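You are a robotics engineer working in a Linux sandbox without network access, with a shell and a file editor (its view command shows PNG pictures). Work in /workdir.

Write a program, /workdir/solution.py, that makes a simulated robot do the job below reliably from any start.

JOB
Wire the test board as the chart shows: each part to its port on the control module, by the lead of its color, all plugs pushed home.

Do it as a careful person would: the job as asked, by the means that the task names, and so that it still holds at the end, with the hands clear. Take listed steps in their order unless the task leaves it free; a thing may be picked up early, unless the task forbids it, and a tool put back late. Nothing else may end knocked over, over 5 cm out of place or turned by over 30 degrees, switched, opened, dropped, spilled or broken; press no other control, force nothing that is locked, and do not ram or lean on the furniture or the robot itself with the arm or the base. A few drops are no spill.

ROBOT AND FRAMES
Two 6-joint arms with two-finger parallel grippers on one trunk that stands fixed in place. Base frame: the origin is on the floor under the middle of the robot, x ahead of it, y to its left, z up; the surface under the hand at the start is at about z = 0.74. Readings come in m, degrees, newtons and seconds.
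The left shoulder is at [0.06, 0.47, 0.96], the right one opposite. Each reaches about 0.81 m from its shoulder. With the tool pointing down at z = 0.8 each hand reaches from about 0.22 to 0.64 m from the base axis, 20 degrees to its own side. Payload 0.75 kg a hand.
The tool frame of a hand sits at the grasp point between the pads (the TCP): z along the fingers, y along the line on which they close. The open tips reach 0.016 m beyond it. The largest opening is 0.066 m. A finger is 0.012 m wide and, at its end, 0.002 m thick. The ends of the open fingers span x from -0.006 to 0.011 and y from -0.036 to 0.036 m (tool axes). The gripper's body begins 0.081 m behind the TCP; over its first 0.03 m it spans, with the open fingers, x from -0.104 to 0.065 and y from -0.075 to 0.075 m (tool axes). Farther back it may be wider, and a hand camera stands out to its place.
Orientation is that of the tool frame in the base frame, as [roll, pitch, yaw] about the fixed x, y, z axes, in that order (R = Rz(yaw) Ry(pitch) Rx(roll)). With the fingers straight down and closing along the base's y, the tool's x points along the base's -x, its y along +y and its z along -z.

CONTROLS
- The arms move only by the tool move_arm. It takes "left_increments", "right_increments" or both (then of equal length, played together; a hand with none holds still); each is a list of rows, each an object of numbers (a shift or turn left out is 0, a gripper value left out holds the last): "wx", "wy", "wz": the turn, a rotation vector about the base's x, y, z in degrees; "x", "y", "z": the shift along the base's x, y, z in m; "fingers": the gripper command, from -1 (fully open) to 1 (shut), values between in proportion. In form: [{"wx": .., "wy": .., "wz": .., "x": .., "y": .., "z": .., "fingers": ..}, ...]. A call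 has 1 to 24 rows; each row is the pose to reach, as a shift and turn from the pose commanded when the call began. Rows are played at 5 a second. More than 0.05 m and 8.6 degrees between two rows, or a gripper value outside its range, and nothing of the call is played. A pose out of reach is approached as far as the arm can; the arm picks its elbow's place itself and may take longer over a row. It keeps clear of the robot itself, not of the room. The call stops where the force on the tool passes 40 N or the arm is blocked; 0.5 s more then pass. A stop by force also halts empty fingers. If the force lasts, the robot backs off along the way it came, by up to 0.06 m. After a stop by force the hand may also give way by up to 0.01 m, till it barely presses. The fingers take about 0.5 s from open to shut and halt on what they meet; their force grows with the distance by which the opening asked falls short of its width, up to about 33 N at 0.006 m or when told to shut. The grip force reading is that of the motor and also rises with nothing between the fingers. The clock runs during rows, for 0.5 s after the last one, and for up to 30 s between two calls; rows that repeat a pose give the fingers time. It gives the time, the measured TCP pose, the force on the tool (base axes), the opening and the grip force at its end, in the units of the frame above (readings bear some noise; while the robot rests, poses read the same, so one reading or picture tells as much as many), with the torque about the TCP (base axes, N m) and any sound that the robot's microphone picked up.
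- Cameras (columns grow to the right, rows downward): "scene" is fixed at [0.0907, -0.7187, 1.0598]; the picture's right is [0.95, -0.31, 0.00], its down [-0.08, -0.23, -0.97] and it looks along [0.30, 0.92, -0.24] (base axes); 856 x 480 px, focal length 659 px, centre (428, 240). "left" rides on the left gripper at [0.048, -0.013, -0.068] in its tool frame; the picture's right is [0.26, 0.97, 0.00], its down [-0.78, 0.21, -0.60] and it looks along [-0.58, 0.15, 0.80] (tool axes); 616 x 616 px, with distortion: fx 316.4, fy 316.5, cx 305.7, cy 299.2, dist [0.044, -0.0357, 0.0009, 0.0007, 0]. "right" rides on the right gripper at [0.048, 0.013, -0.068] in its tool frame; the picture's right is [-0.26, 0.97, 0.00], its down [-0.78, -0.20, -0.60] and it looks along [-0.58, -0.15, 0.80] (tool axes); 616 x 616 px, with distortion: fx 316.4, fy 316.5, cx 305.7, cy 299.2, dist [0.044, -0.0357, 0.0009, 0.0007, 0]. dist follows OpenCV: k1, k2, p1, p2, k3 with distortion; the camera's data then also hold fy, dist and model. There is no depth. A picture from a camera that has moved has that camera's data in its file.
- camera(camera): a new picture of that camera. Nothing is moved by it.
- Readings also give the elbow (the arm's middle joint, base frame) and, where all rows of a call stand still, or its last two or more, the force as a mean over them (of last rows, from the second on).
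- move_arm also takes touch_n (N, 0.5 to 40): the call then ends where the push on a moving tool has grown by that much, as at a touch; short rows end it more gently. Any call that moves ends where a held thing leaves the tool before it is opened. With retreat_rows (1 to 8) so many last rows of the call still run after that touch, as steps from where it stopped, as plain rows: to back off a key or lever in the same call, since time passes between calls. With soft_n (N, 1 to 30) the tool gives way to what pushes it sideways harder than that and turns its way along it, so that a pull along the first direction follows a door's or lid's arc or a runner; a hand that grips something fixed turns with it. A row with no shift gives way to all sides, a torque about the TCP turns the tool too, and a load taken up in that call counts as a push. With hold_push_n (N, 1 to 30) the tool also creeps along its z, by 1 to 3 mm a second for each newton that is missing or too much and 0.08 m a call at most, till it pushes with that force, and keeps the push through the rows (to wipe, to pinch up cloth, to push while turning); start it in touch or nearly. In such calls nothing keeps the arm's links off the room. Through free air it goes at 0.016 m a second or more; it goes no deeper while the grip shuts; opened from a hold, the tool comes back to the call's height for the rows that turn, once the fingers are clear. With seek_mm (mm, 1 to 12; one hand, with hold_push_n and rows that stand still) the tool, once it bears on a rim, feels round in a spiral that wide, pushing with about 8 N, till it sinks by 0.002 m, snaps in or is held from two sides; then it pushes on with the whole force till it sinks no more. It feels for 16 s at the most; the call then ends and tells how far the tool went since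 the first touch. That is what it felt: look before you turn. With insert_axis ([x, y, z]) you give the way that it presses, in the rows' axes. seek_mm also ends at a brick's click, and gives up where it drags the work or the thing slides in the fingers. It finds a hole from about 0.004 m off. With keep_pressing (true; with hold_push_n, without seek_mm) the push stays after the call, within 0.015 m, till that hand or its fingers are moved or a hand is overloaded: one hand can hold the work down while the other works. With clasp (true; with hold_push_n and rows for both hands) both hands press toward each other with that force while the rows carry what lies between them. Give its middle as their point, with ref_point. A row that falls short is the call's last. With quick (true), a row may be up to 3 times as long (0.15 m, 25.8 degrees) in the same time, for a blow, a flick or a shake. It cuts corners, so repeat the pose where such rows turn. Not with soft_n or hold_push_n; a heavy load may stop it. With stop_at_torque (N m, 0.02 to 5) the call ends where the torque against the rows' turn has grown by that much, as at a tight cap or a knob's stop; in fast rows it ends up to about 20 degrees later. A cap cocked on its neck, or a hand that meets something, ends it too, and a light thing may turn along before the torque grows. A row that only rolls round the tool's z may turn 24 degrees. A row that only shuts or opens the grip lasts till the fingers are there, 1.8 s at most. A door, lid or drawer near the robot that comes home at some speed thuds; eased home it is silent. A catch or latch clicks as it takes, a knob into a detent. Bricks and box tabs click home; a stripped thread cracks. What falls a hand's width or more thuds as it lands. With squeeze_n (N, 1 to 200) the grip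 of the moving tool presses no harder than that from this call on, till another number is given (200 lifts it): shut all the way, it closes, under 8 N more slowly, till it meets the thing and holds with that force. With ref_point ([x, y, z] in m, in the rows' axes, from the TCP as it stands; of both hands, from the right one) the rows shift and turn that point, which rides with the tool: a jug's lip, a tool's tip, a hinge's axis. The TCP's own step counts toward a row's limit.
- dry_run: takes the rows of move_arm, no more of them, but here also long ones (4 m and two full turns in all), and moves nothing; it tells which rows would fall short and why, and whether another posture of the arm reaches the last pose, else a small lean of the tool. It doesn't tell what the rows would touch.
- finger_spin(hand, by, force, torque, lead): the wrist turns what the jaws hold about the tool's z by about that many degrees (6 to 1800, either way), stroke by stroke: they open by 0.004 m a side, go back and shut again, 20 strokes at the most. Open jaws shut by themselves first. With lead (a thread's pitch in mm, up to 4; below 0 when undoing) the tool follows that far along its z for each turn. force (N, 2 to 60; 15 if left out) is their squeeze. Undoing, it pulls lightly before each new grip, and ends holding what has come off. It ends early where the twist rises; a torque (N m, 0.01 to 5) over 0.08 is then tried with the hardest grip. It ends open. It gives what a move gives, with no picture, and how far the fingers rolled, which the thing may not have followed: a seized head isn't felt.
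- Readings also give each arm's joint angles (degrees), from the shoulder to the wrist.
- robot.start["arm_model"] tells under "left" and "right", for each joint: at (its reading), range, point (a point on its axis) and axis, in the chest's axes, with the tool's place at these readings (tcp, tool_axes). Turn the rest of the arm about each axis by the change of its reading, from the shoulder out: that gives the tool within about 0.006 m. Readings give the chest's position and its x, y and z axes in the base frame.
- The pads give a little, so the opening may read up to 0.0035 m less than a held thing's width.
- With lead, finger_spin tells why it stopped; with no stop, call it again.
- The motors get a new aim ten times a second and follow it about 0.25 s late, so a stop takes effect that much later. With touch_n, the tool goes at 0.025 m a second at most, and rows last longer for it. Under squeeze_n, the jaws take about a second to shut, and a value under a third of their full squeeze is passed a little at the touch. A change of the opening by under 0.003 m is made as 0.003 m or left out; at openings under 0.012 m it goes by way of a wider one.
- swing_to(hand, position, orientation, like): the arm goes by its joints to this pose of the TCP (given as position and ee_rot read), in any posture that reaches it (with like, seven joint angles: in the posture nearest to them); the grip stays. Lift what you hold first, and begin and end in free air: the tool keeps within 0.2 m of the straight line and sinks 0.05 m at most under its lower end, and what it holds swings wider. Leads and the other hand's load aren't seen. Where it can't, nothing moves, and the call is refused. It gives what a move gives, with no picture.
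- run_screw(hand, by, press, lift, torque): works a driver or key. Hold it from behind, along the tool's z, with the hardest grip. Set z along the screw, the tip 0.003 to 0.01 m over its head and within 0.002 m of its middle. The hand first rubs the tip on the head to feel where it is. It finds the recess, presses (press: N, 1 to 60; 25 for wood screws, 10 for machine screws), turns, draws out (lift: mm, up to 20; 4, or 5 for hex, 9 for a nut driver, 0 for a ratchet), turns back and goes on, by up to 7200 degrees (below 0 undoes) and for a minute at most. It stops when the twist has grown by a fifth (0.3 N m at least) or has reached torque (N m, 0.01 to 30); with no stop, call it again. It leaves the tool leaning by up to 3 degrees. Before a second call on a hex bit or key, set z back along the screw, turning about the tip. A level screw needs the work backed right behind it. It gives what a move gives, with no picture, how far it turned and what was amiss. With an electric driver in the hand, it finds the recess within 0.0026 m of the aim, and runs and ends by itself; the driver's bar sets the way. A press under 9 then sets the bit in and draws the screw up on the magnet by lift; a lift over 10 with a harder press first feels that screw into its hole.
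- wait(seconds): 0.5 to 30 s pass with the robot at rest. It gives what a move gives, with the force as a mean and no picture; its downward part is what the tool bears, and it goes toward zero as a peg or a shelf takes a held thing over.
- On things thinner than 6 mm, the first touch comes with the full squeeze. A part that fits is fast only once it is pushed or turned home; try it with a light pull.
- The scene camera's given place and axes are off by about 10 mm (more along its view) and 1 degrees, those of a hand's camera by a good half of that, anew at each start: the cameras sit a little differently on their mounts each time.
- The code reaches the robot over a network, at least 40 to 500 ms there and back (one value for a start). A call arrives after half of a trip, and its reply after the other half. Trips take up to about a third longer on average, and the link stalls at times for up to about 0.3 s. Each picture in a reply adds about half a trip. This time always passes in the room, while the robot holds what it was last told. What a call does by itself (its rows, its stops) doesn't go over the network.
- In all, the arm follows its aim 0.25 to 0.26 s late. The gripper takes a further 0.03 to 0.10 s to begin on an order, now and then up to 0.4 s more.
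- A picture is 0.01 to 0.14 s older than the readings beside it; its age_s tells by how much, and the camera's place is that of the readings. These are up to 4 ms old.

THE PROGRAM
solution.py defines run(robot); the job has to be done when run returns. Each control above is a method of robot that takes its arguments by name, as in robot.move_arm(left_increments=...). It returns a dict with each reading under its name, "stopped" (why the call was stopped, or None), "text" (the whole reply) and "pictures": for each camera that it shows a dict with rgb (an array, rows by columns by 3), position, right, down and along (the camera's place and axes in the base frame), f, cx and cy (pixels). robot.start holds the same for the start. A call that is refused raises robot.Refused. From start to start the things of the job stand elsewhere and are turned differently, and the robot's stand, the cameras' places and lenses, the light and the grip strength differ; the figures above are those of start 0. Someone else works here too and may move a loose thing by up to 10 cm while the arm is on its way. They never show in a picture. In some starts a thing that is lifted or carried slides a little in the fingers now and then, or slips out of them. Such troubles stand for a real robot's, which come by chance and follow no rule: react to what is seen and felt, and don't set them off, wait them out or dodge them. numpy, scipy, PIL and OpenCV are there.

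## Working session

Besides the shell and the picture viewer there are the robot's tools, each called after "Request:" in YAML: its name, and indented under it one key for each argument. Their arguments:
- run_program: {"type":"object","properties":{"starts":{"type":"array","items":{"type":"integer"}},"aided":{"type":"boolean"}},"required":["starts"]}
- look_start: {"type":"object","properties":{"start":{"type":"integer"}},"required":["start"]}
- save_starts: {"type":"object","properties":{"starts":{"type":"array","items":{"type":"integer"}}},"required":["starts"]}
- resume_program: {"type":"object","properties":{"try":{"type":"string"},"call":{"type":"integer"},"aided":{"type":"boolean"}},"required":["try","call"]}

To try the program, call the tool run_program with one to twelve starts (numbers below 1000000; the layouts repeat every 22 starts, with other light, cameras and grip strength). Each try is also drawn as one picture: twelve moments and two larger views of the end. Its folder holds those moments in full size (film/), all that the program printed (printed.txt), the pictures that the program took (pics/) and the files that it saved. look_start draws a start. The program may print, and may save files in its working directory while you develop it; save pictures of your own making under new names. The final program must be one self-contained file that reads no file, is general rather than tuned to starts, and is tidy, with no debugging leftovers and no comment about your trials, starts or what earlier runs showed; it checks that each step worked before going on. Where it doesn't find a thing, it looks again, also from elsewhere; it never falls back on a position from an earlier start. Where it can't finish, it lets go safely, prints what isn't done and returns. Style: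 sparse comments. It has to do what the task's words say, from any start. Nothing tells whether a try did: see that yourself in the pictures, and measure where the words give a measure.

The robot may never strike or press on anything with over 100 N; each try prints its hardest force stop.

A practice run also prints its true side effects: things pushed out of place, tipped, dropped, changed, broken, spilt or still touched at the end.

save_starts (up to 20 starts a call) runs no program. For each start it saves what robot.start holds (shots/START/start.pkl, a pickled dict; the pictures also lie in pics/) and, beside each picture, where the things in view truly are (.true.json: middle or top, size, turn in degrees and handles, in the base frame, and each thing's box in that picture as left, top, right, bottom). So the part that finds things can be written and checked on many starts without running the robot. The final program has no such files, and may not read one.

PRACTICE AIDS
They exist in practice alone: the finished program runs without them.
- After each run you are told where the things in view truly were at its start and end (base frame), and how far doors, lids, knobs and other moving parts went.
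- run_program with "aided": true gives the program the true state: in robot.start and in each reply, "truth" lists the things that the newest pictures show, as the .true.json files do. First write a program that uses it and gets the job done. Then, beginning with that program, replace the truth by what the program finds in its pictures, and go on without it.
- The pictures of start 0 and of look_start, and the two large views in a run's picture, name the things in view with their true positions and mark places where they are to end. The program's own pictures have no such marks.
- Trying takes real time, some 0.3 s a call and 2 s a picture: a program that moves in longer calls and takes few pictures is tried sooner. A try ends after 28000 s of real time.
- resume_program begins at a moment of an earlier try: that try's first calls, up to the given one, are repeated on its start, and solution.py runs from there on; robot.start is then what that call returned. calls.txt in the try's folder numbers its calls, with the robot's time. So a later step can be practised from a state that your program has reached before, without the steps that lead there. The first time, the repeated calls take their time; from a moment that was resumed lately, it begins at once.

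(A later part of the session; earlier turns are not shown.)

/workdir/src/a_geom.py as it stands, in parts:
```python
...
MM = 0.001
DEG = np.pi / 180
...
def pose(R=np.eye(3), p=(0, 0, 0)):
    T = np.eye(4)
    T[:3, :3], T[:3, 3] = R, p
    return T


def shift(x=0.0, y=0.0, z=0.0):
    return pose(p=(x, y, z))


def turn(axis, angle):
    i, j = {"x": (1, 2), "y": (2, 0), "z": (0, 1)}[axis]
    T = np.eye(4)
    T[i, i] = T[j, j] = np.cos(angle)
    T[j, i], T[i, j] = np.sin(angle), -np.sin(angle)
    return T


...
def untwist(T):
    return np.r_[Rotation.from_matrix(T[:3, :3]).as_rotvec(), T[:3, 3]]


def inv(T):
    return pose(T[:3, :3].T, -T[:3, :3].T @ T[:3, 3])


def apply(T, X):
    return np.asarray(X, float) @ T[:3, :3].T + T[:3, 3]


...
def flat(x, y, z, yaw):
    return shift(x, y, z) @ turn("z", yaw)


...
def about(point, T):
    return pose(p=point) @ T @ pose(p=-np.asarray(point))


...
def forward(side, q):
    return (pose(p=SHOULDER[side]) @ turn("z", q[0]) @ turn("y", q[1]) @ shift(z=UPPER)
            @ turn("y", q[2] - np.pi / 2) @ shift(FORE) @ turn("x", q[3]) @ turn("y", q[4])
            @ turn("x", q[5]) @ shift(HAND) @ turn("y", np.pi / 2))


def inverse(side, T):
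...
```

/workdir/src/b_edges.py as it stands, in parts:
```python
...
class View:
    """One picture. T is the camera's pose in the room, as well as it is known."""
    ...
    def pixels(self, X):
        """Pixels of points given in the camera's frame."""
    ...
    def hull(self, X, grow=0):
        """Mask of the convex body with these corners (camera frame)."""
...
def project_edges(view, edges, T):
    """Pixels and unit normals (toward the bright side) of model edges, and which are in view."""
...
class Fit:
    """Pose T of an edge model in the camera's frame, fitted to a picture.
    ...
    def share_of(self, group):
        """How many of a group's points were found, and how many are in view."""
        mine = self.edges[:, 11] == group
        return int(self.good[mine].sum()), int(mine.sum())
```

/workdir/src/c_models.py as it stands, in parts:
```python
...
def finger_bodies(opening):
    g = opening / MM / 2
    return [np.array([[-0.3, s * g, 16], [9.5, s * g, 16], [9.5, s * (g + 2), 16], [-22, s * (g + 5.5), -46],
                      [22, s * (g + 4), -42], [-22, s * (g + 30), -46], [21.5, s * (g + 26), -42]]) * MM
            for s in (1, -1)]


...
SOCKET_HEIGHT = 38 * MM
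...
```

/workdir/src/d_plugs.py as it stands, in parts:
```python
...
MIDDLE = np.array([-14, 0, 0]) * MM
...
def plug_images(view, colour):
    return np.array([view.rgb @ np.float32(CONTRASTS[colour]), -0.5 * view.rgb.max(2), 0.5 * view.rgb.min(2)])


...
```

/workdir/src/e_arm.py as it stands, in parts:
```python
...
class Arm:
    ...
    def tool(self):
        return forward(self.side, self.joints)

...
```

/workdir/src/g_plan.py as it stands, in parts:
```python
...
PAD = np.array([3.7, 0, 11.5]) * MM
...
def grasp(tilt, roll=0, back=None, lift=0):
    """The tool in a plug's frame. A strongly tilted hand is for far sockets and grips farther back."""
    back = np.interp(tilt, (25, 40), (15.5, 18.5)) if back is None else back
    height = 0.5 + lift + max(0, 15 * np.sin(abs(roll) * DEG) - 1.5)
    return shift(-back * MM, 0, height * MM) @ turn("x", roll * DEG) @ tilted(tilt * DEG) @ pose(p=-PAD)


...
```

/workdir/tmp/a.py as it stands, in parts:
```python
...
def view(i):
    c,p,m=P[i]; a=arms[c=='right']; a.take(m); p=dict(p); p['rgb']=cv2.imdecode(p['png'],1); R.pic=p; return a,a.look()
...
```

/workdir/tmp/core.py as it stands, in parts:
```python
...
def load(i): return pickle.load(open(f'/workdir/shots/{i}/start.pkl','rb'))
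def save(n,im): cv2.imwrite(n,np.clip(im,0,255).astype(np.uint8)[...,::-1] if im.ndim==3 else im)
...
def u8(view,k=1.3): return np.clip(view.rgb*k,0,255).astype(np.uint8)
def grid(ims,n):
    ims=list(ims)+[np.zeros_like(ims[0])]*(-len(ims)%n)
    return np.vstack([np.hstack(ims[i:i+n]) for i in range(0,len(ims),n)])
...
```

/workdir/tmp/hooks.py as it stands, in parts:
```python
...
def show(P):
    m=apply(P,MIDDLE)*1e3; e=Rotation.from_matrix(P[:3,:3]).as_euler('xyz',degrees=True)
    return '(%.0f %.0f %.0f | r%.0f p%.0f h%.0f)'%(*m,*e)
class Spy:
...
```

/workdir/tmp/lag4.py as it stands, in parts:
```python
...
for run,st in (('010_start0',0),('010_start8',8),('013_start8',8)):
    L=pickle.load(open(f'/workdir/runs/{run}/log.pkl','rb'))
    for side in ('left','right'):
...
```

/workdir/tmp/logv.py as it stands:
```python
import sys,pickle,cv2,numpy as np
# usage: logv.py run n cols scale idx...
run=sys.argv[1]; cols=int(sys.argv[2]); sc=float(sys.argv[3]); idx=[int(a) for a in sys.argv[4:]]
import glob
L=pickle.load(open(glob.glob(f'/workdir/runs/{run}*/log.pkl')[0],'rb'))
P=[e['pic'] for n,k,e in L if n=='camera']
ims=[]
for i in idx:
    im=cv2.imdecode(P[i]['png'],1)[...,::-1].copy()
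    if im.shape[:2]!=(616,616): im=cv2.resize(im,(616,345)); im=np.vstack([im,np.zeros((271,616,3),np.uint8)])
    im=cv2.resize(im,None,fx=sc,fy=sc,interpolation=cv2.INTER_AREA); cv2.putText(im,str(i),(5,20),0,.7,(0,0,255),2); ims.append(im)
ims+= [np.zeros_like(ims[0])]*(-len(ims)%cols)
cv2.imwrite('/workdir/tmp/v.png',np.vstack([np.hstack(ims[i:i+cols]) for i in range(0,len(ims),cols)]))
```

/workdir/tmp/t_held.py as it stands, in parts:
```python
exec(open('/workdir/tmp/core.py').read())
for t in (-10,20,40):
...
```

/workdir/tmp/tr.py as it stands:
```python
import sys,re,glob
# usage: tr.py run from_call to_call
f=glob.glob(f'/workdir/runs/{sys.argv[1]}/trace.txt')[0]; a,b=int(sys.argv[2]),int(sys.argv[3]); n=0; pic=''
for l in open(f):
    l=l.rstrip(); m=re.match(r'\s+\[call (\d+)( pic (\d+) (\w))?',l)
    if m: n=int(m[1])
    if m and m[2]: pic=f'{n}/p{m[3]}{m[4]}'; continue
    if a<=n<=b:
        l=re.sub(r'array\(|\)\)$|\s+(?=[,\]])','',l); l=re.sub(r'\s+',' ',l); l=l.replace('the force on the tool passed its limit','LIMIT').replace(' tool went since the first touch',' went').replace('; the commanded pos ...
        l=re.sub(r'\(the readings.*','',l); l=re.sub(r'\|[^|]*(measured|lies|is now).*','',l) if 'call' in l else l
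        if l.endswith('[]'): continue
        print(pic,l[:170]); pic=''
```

View /workdir/tmp/v.png

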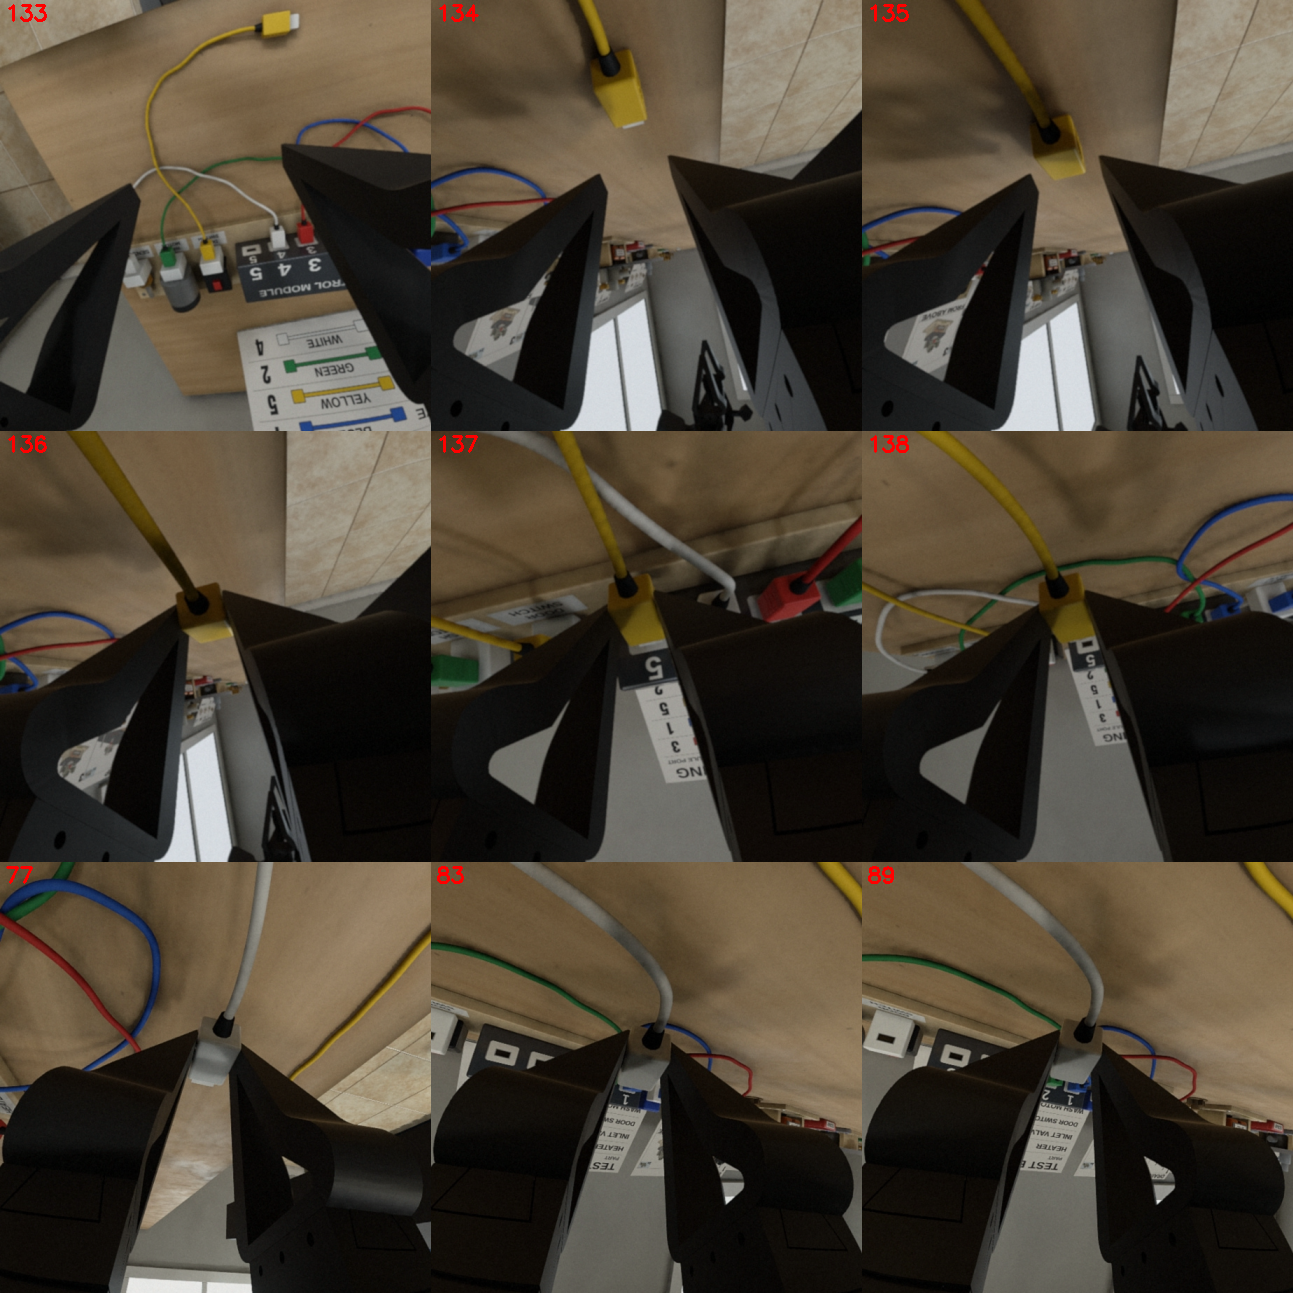

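```bash
cd /workdir; python3 tmp/tr.py 015_start0 30 900 | grep -vE "^  (pad|ease|board \(|checkpoint)|miss|press|heard: snap|check |\{\}$" | grep -vE "in hand \(0\.[678]|place .*float64\(0.0\)\), " | sed 's/np.float64//g' | cut -c1-125 | head -210
```

```text
35/p6l  look ('left', 0.3, 0.3) {'red': ['(319 392 743 | r0 p-0 h87)'], 'blue': ['(361 232 743 | r-1 p-0 h90)'], 'green': ['(
37/p7l  look ('left', 0.43, 0.3) {'red': ['(319 391 744 | r0 p-1 h87)'], 'green': ['(374 315 748 | r92 p-8 h98)'], 'white': [
39/p8l  look ('left', 0.36, 0.12) {'blue': ['(361 235 744 | r0 p1 h90)'], 'green': ['(375 317 743 | r-1 p-0 h95)', '(418 -84 
42/p9r  look ('right', 0.3, -0.1) {'red': ['(296 -7 744 | r0 p0 h-93)'], 'blue': ['(320 -166 744 | r0 p-1 h-90)'], 'yellow': 
46/p11r  look ('right', 0.34, -0.02) {'yellow': ['(208 -171 744 | r-0 p-1 h-88)']}
50/p13r  look ('right', 0.23, -0.15) {'yellow': ['(210 -169 744 | r-1 p-0 h-89)']}
53/p14l  look ('left', 0.23, 0.15) {'yellow': ['(203 236 742 | r1 p-1 h91)']}
56/p15r  look ('right', 0.42, -0.14) {'green': ['(421 -80 743 | r-0 p0 h-84)']}
  take green (421 -80 743 | r-0 p0 h-84) right 10 0 for wash motor
58/p16r  refit 0.99 True (424 -81 742 | r-0 p0 h-84) [ 2.8 -0.6 -1.2]
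60/p17r  refit 0.92 True (425 -81 742 | r-1 p0 h-84) [ 0.3 -0.1 0.2]
  grip 0.0167
 SEATED green wash motor 154
82/p23l  look ('left', 0.43, 0.3) {'green': ['(391 252 745 | r89 p1 h88)']}
  take green (391 252 745 | r89 p1 h88) left 20 0 for port 2
84/p24l  refit 0.88 True (392 254 742 | r1 p-1 h87) [ 1.4 2.3 -2.6]
86/p25l  refit 0.79 True (392 254 742 | r1 p-0 h87) [ 0.1 -0.1 0.3]
 FAILED green port 2 the fingers did not get down to the plug
91/p26l  look ('left', 0.43, 0.3) {'green': ['(391 251 742 | r2 p0 h87)']}
  take green (391 251 742 | r2 p0 h87) left 40 0 for port 2
93/p27l  refit 0.91 True (393 253 742 | r-1 p0 h87) [1.9 2.2 0.]
  place [((None, 0.03, 0), (28.2)), ((10.5, 0.0245, 9), (7.2))]
95/p28l  refit 0.86 True (393 253 742 | r-0 p0 h87) [ 0.1 -0.2 0.1]
  grip 0.0167
  spot (413 149 743 | r0 p0 h66) 0
106/p30l  look ('left', 0.47, 0.2) {'green': ['(412 149 742 | r1 p0 h46)']}
  take green (412 149 742 | r1 p0 h46) left 40 0 for port 2
108/p31l  refit 0.88 True (413 152 740 | r1 p0 h47) [ 1.5 3.7 -1.5]
  place [((None, 0.03, 0), (5.3)), ((None, 0.03, 4.5), (1.6))]
110/p32l  refit 0.82 True (413 152 741 | r1 p-0 h47) [-0.4 -0.8 0.9]
  grip 0.0167
 SEATED green port 2 250
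132/p38r  look ('right', 0.42, -0.14) {'white': ['(380 -160 743 | r-0 p-0 h-78)']}
  take white (380 -160 743 | r-0 p-0 h-78) right 20 0 for sensor
134/p39r  refit 0.96 True (382 -160 742 | r-1 p1 h-78) [ 1.8 -0.3 -1.2]
136/p40r  refit 0.85 True (383 -160 742 | r0 p1 h-78) [0.7 0. 0.]
  grip 0.0169
146/p44r  in hand (0.55, [(35, 80), (19, 21), (8, 11)], [-0., -1.1, -0.2, -0.4, -0.1, 1.]
174/p52r  in hand (0.56, [(35, 81), (21, 21), (8, 12)], [-0., -1.8, 0.1, 0.2, -0., 0.8]
186/p55r  in hand (0.59, [(39, 81), (21, 21), (8, 13)], [-0.1, -5.4, 0.2, 0.1, 0.1, 2.8]
 SEATED white sensor 382
200/p58l  look ('left', 0.43, 0.3) {'white': ['(397 168 742 | r-1 p-0 h73)']}
  take white (397 168 742 | r-1 p-0 h73) left 20 0 for port 4
202/p59l  refit 0.9 True (398 170 743 | r0 p1 h73) [0.6 1.9 0.1]
  place [((None, 0.03, 0), (1.9)), ((10.5, 0.03, 0), (1.1))]
204/p60l  refit 0.83 True (398 170 742 | r-0 p0 h73) [-0.1 0. -0.3]
  grip 0.0167
208/p61l  in hand None
  spot (384 74 743 | r0 p0 h73) 0
 FAILED white port 4 the plug was not made out in the fingers
214/p62l  look ('left', 0.36, 0.12) {'white': ['(408 96 744 | r-0 p18 h51)']}
  take white (408 96 744 | r-0 p18 h51) left 40 0 for port 4
216/p63l  refit 0.47 False (407 96 743 | r-0 p0 h50) [0.1 1.2 3.4]
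 FAILED white port 4 the plug was not where it had been seen
222/p65l  look ('left', 0.36, 0.12) {'white': ['(407 96 745 | r-0 p18 h51)']}
  take white (407 96 745 | r-0 p18 h51) left 10 0 for port 4
224/p66l  refit 0.85 True (407 97 744 | r-2 p16 h50) [-0.1 0.9 -0.4]
226/p67l  refit 0.59 False (407 97 750 | r4 p11 h51) [0.4 0.7 7.4]
  grip 0.0169
 SEATED white port 4 476
250/p74l  look ('left', 0.36, 0.12) {'blue': ['(364 234 742 | r2 p1 h81)']}
  take blue (364 234 742 | r2 p1 h81) left 20 0 for inlet valve
252/p75l  refit 0.84 True (364 233 743 | r1 p-0 h81) [ 0.6 -0.7 0.8]
254/p76l  refit 0.81 True (364 233 743 | r-0 p-0 h81) [ 0. 0.1 -0.2]
  grip 0.0167
 SEATED blue inlet valve 526
282/p85r  look ('right', 0.34, -0.02) {'blue': ['(321 -47 752 | r94 p-3 h-88)']}
  take blue (321 -47 752 | r94 p-3 h-88) left 20 0 for port 1
285/p86l  refit 0.99 True (322 -44 739 | r-1 p1 h-88) [ 1.3 2.5 -13.5]
287/p87l  refit 0.9 True (323 -44 740 | r-1 p1 h-88) [ 0.2 -0.3 0.4]
  grip 0.0167
295/p90l  in hand None
  spot (412 209 743 | r0 p0 h0) 0
 FAILED blue port 1 the plug was not made out in the fingers
301/p91l  look ('left', 0.47, 0.2) {'blue': ['(407 191 741 | r-0 p0 h-0)']}
  take blue (407 191 741 | r-0 p0 h-0) left 40 0 for port 1
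303/p92l  refit 0.89 True (409 194 741 | r-1 p1 h-1) [ 1.8 2.8 -0.1]
305/p93l  refit 0.93 True (409 194 742 | r-0 p0 h-1) [-0.5 0.4 0.9]
  grip 0.0167
 SEATED blue port 1 618
326/p99l  look ('left', 0.36, 0.44) {'red': ['(322 390 742 | r3 p0 h88)']}
  take red (322 390 742 | r3 p0 h88) left 20 0 for heater
328/p100l  refit 0.87 True (323 393 744 | r-0 p-1 h88) [0.8 2.9 1.7]
330/p101l  refit 0.88 True (323 393 744 | r0 p-0 h88) [-0.1 0.1 0.3]
  grip 0.0169
338/p104l  in hand None
  spot (411 299 743 | r0 p0 h1) 0
 FAILED red heater the plug was not made out in the fingers
344/p105l  look ('left', 0.43, 0.3) {'red': ['(412 300 742 | r0 p1 h1)']}
  take red (412 300 742 | r0 p1 h1) left 10 0 for heater
346/p106l  refit 0.9 True (413 303 741 | r0 p1 h2) [ 0.5 2.2 -1.1]
  place [((None, 0.03, 0), (0.1)), ((None, 0.03, 0), (0.1))]
348/p107l  refit 0.86 True (413 303 742 | r-0 p1 h1) [-0.1 -0.1 0.4]
  grip 0.0167
358/p111l  in hand (0.47, [(27, 81), (21, 21), (7, 15)], [ 0.1, -3.5, 0., -0., -0., 1.9]
 SEATED red heater 692
369/p113r  look ('right', 0.34, -0.02) {'red': ['(298 44 745 | r-3 p7 h-92)']}
  take red (298 44 745 | r-3 p7 h-92) left 20 0 for port 3
372/p114l  refit 0.97 True (300 46 740 | r-0 p1 h-91) [ 1.6 1.2 -3.2]
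374/p115l  refit 0.92 True (299 46 740 | r-1 p1 h-91) [-0.3 0.1 0.]
  grip 0.0167
 SEATED red port 3 748
396/p121r  look ('right', 0.23, -0.15) {'yellow': ['(213 -168 744 | r-0 p-0 h-89)']}
  take yellow (213 -168 744 | r-0 p-0 h-89) right 40 -21 for door switch
398/p122r  refit 0.93 True (215 -168 742 | r-0 p0 h-89) [ 2.1 -0.1 -1.5]
  place [((None, 0.03, 0), (0.8)), ((None, 0.03, 0), (0.8))]
400/p123r  refit 0.92 True (215 -168 743 | r-0 p-0 h-89) [0.4 0.2 0.8]
  [call 402] right hand out of reach, approached as far as the arm can: row 1 (row 1: the arm would meet the robot's body; sh
  grip 0.0193
 FAILED yellow door switch the fingers did not close on the plug alone
407/p124r  look ('right', 0.23, -0.15) {'yellow': ['(211 -168 743 | r-2 p-0 h-88)']}
  take yellow (211 -168 743 | r-2 p-0 h-88) right -5 -14 for door switch
  [call 408] right hand out of reach, approached as far as the arm can: row 16 (row 16: the arm would meet the robot's body; 
409/p125r  refit 0.84 True (214 -167 742 | r-0 p-0 h-88) [ 2.9 0.2 -0.7]
  place [((None, 0.03, 0), (2.5)), ((10.5, 0.03, 0), (0.6))]
411/p126r  refit 0.96 True (215 -168 745 | r-0 p-0 h-89) [ 1.1 -0.6 2.5]
  grip 0.0185
 FAILED yellow door switch the fingers did not close on the plug alone
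417/p127r  look ('right', 0.23, -0.15) {'yellow': ['(212 -167 743 | r-1 p-0 h-88)']}
  take yellow (212 -167 743 | r-1 p-0 h-88) right 30 -21 for door switch
  [call 418] right hand out of reach, approached as far as the arm can: row 18 (row 18: the arm would meet the robot's body; 
419/p128r  refit 0.86 True (214 -167 743 | r-0 p0 h-89) [ 2. 0.2 -0.5]
  place [((None, 0.03, 0), (2.9)), ((21.5, 0.03, 0), (1.0))]
421/p129r  refit 0.93 True (214 -168 743 | r-0 p-0 h-88) [ 0.2 -0.8 0.2]
  grip 0.0203
 FAILED yellow door switch the fingers did not close on the plug alone
428/p130r  look ('right', 0.23, -0.15) {'yellow': ['(212 -167 743 | r-0 p-1 h-89)']}
  take yellow (212 -167 743 | r-0 p-1 h-89) right -20 -14 for door switch
  [call 429] right hand out of reach, approached as far as the arm can: row 17 (row 17: the arm would meet the robot's body; 
430/p131r  refit 0.88 True (216 -167 744 | r-0 p-0 h-89) [4. 0.3 0.4]
  place [((None, 0.03, 0), (2.5)), ((None, 0.03, 4.5), (1.0))]
432/p132r  refit 0.98 True (216 -168 745 | r-0 p1 h-89) [ 0.4 -1.2 1.]
  grip 0.0169
  spot (282 -167 743 | r0 p0 h-88) 0
  retilt -22 40
442/p134r  in hand (0.99, [(80, 81), (21, 21), (19, 19)], [ 0.1, -50.5, -0.2, -4.6, -0.1, 16.9]
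  spot (281 -152 743 | r0 p0 h-88) 0
  retilt -8 40
447/p135r  in hand (0.99, [(80, 81), (21, 21), (19, 19)], [ 0., -50.4, -0.1, -4.7, -0., 15.6]
  spot (281 -152 743 | r0 p0 h-88) 0
  retilt -7 40
452/p136r  in hand (0.98, [(78, 81), (21, 21), (19, 19)], [ -0., -50.4, -0.1, -4.8, -0., 15.5]
  spot (281 -152 743 | r0 p0 h-88) 0
  retilt -7 40
457/p137r  in hand (0.99, [(80, 81), (21, 21), (19, 19)], [ -0.1, -50.3, 0., -5., 0.1, 15.5]
  spot (311 -137 743 | r0 p0 h-69) 0
463/p138r  look ('right', 0.3, -0.1) {'yellow': ['(312 -137 743 | r-0 p-1 h-69)']}
  take yellow (312 -137 743 | r-0 p-1 h-69) right 35 0 for door switch
465/p139r  refit 0.77 False (314 -138 748 | r-1 p-11 h-69) [ 2.1 -1.2 7.7]
 FAILED yellow door switch the plug was not where it had been seen
469/p140r  look ('right', 0.3, -0.1) {'yellow': ['(312 -137 743 | r-0 p-1 h-69)']}
  take yellow (312 -137 743 | r-0 p-1 h-69) right -20 0 for door switch
471/p141r  refit 0.69 False (314 -137 745 | r-2 p1 h-69) [ 2.8 -0.2 1.8]
 FAILED yellow door switch the plug was not where it had been seen
475/p142r  look ('right', 0.3, -0.1) {'yellow': ['(312 -137 742 | r-0 p-2 h-69)']}
  take yellow (312 -137 742 | r-0 p-2 h-69) right 40 0 for door switch
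477/p143r  refit 0.55 False (315 -141 748 | r-0 p5 h-69) [ 3.5 -4.4 4.6]
 FAILED yellow door switch the plug was not where it had been seen
481/p144r  look ('right', 0.3, -0.1) {'yellow': ['(312 -137 744 | r2 p-1 h-69)']}
  take yellow (312 -137 744 | r2 p-1 h-69) right 10 0 for door switch
483/p145r  refit 0.75 True (314 -139 750 | r0 p-13 h-69) [ 2. -1.3 9.5]
  place [((None, 0.03, 0), (2.5)), ((None, 0.0245, 0), (0.7))]
485/p146r  refit 0.68 False (314 -139 749 | r-3 p-5 h-71) [-0.5 -0.9 -3.4]
  grip 0.0169
489/p147r  in hand (0.93, [(72, 81), (21, 21), (18, 18)], [ -0.2, -13.6, -0.2, -1.1, -0.1, 2.8]
  spot (341 -122 743 | r0 p0 h-52) 0
  retilt -4 40
494/p148r  in hand (0.94, [(78, 81), (17, 21), (18, 18)], [ -0.2, -45.3, -0.2, -3.7, -0., 10.8]
  spot (341 -122 743 | r0 p0 h-50) 0
  retilt -2 40
  spot (341 -122 743 | r0 p0 h-47) 0
  retilt 0 40
  spot (341 -122 743 | r0 p0 h-46) 0
  retilt 1 40
  spot (341 -122 743 | r0 p0 h-44) 0
517/p153r  look ('right', 0.34, -0.02) {'yellow': ['(338 -124 750 | r-2 p-15 h-47)']}
  take yellow (338 -124 750 | r-2 p-15 h-47) right 10 0 for door switch
519/p154r  refit 0.76 True (339 -123 749 | r-2 p-11 h-45) [ 2.1 1.6 -2.1]
  place [((None, 0.03, 0), (2.5)), ((None, 0.0245, 0), (0.7))]
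521/p155r  refit 0.71 False (341 -124 749 | r-4 p-7 h-46) [ 1.3 -1.9 -0.8]
  grip 0.0169
  spot (341 -92 743 | r0 p0 h-45) 0
  retilt -3 40
530/p157r  in hand (0.91, [(78, 81), (14, 21), (17, 18)], [ -0.2, -46.8, -0.3, -4.9, -0.1, 12.]
  spot (341 -92 743 | r0 p0 h-44) 0
  retilt -4 40
  spot (341 -92 743 | r0 p0 h-43) 0
  retilt -4 40
  spot (341 -92 743 | r0 p0 h-41) 0
  retilt -3 40
545/p160r  in hand (0.9, [(75, 81), (16, 21), (17, 18)], [ 0., -46.1, -0., -5., -0., 12.1]
  spot (326 -92 743 | r0 p0 h-39) 0
552/p161l  look ('left', 0.23, 0.15) {'yellow': ['(192 275 744 | r0 p-1 h104)']}
  take yellow (192 275 744 | r0 p-1 h104) left 30 30 for port 5
  [call 553] left hand out of reach, approached as far as the arm can: row 18 (row 18: the arm would meet the robot's body; s
554/p162l  refit 0.91 True (194 274 744 | r-0 p-1 h103) [ 1.7 -0.7 0.1]
  place [((None, 0.03, 0), (2.6)), ((None, 0.03, 4.5), (1.0))]
  [call 555] left hand out of reach, approached as far as the arm can: row 3 (row 3: the arm would meet the robot's body; sho
556/p163l  refit 0.9 True (194 274 744 | r0 p-1 h103) [ 0.1 -0.3 0.2]
  [call 557] left hand out of reach, approached as far as the arm can: row 1 (row 1: the arm would meet the robot's body; sho
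 FAILED yellow port 5 the fingers did not get down to the plug
561/p164l  look ('left', 0.23, 0.35) {'yellow': ['(192 272 744 | r1 p-0 h104)']}
  take yellow (192 272 744 | r1 p-0 h104) left 40 30 for port 5
  [call 562] left hand out of reach, approached as far as the arm can: row 19 (row 19: the arm would meet the robot's body; s
563/p165l  refit 0.89 False (194 275 743 | r-0 p-1 h104) [ 2.1 2.9 -0.4]
 FAILED yellow port 5 the plug was not where it had been seen
567/p166l  look ('left', 0.23, 0.35) {'yellow': ['(191 272 743 | r1 p-0 h104)']}
  take yellow (191 272 743 | r1 p-0 h104) left 15 30 for port 5
  [call 568] left hand out of reach, approached as far as the arm can: row 19 (row 19: the arm would meet the robot's body; s
569/p167l  refit 0.92 True (193 274 744 | r1 p-1 h103) [2.2 2.4 1.7]
```

```bash
cd /workdir; python3 tmp/logv.py 015_start0 4 0.6 24 25 58 61 62 63 67 90 122 123 134 138 139 141 143 146
```

```text
(no output)
```

View /workdir/tmp/v.png

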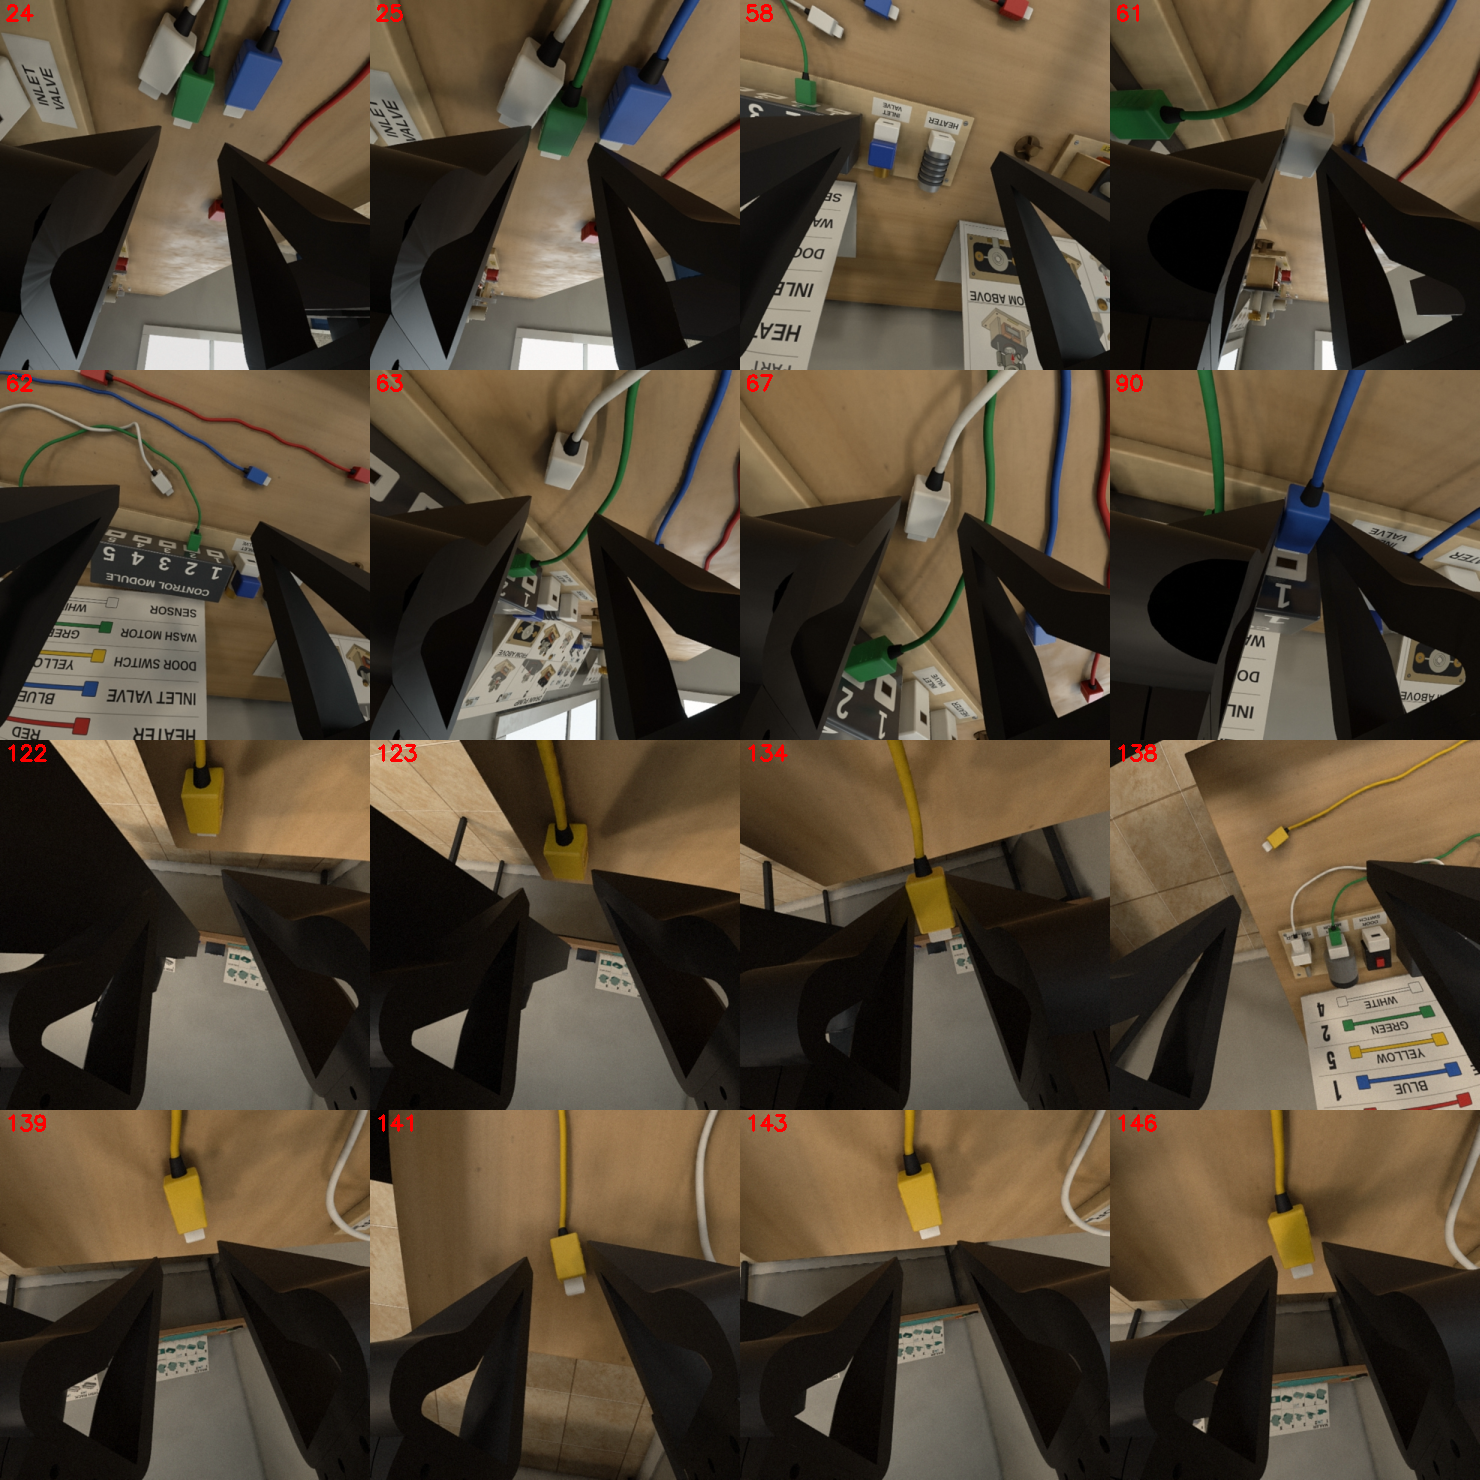

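```bash
cd /workdir
cat > tmp/ds.py <<'E'
exec(open('/workdir/tmp/core.py').read())
import re
U=np.array([57.3,57.3,57.3,1e3,1e3,1e3])
def note(*a): pass
class FakeArm: pass
def pics(run):
    L=pickle.load(open(f'/workdir/runs/{run}/log.pkl','rb')); return [e for n,k,e in L if n=='camera']
def mkview(e,block=True):
    c=e['ctx']; p=dict(e['pic']); p['rgb']=cv2.imdecode(p['png'],1); v=View(p,c['gains'])
    read=inverse(c['side'],v.T@c['nominal']); i=6*(c['side']=='right')
    v.tool=forward(c['side'],read+c['state'][i:i+6]); v.T=v.tool@inv(c['mount']); v.mount=c['mount']
    v.board=flat(*c['state'][12:]); v.table=c['state'][14]-SOCKET_HEIGHT; v.seated=c['seated']
    if block:
        for body in finger_bodies(c['opening']): v.blocked|=v.hull(apply(c['mount'],body),4)
    return v
def events(run):
    """(pic index, line, colour, take line)"""
    out=[]; pic=None; take=None
    for l in open(f'/workdir/runs/{run}/trace.txt'):
        m=re.match(r'\s+\[call (\d+) pic (\d+)',l)
        if m: pic=int(m[2]); continue
        if l.startswith(' take'): take=l.strip()
        out.append((pic,l.strip(),take))
    return out
def parse(s):
    m=re.search(r'\((-?\d+) (-?\d+) (-?\d+) \| r(-?\d+) p(-?\d+) h(-?\d+)\)',s); a=np.array(m.groups(),float)
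    return pose(Rotation.from_euler('xyz',a[3:],degrees=True).as_matrix(),a[:3]*MM)@pose(p=-MIDDLE)
def show(P):
    m=apply(P,MIDDLE)*1e3; e=Rotation.from_matrix(P[:3,:3]).as_euler('xyz',degrees=True)
    return '(%.0f %.0f %.0f | r%.0f p%.0f h%.0f)'%(*m,*e)
def tile(view,fit,T=None,size=150,sc=2.4,text='',img=None):
    c=view.pixels(apply(fit.T if T is None else T,MIDDLE)); x0,y0=np.clip(c-size/2,0,616-size).astype(int)
    im=cv2.resize((u8(view) if img is None else img)[y0:y0+size,x0:x0+size],None,fx=sc,fy=sc,interpolation=cv2.INTER_CUBIC)
    if fit is not None:
        u=project_edges(view,fit.edges,fit.T)[0]
        for q,g in zip(u,fit.good): cv2.circle(im,tuple(np.round((q-[x0,y0]+.5)*sc-.5).astype(int)),1,(0,255,0) if g else (255,0,255),-1)
    cv2.putText(im,text,(3,16),0,.5,(255,255,255),1); return im
E
cat > tmp/h1.py <<'E'
exec(open('/workdir/tmp/ds.py').read())
ims=[]
for run,idx,col,tilt in (('015_start13',(19,20,48,49),None,20),('015_start0',(61,90,104,111),None,20),('015_start8',(77,83,89,108),None,None)):
    P=pics(run); ev=events(run)
    for i in idx:
        take=[t for p,l,t in ev if p==i and l.startswith('in hand')][0]; col=take.split()[1]; t=int(take.split(')')[1].split()[1])
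        if run=='015_start8' and i>77: t=30
        v=mkview(P[i],False); held=inv(grasp(t)); pad=apply(inv(held),PAD); prior=v.mount@held
        images=plug_images(v,col); best=None; res=[]
        for p in (-8,-4,0,4,8):
          for dz in (-2,0,2):
           for dx in (-3,0,3):
            f=Fit(v,images,plug_edges,prior@about(pad,turn('y',p*DEG))@shift(dx*MM,0,dz*MM),[0.5*DEG,5*DEG,.5*DEG,2*MM,.3*MM,1.5*MM],(5,4,3,2,2),1.2,None,pad); res.append(f)
        f=max(res,key=merit); print(run,i,col,round(f.share,2),[f.share_of(k) for k in range(3)],untwist(inv(prior)@f.T)*U)
        ims.append(tile(v,f,text=f'{i} {f.share:.2f}'))
save('tmp/v.png',grid(ims,4))
E
python3 tmp/h1.py
```

```text
015_start13 19 green 0.82 [(62, 80), (21, 21), (9, 11)] [ 0.19 -4.15 -0.22 -0.68 -0.16  0.24]
015_start13 20 green 0.83 [(63, 80), (21, 21), (9, 11)] [ 0.1  -4.33 -0.13 -0.28 -0.19 -0.01]
015_start13 48 blue 0.75 [(60, 80), (21, 21), (3, 11)] [ 0.13 -0.84 -0.58  2.31 -0.08  2.02]
015_start13 49 blue 0.75 [(52, 80), (21, 21), (11, 11)] [-0.05  0.75 -0.21  2.31  0.11  1.2 ]
015_start0 61 white 0.66 [(43, 80), (21, 21), (11, 12)] [-0.05  0.12  0.05 -4.61  0.23 -1.08]
015_start0 90 blue 0.75 [(55, 80), (21, 21), (8, 11)] [-0.14  0.92  0.11  0.21  0.32 -0.38]
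015_start0 104 red 0.81 [(61, 79), (21, 21), (8, 11)] [ 0.06 -0.07 -0.15 -0.06  0.2  -0.76]
015_start0 111 red 0.68 [(57, 81), (21, 21), (1, 14)] [-0.01  0.29 -0.09 -1.04  0.18  0.39]
015_start8 77 white 0.67 [(45, 80), (20, 21), (10, 11)] [ 0.07  0.93 -0.28 -1.08 -0.19  1.04]
015_start8 83 white 0.54 [(30, 80), (21, 21), (8, 9)] [ 0.03 -8.83 -0.48 -0.26  0.19  6.53]
015_start8 89 white 0.66 [(50, 80), (14, 21), (8, 8)] [-0.01 -5.76  0.02 -0.8   0.01  2.95]
015_start8 108 white 0.73 [(53, 80), (21, 21), (0, 0)] [ 0.01  2.54 -0.03  2.   -0.03  0.29]
```

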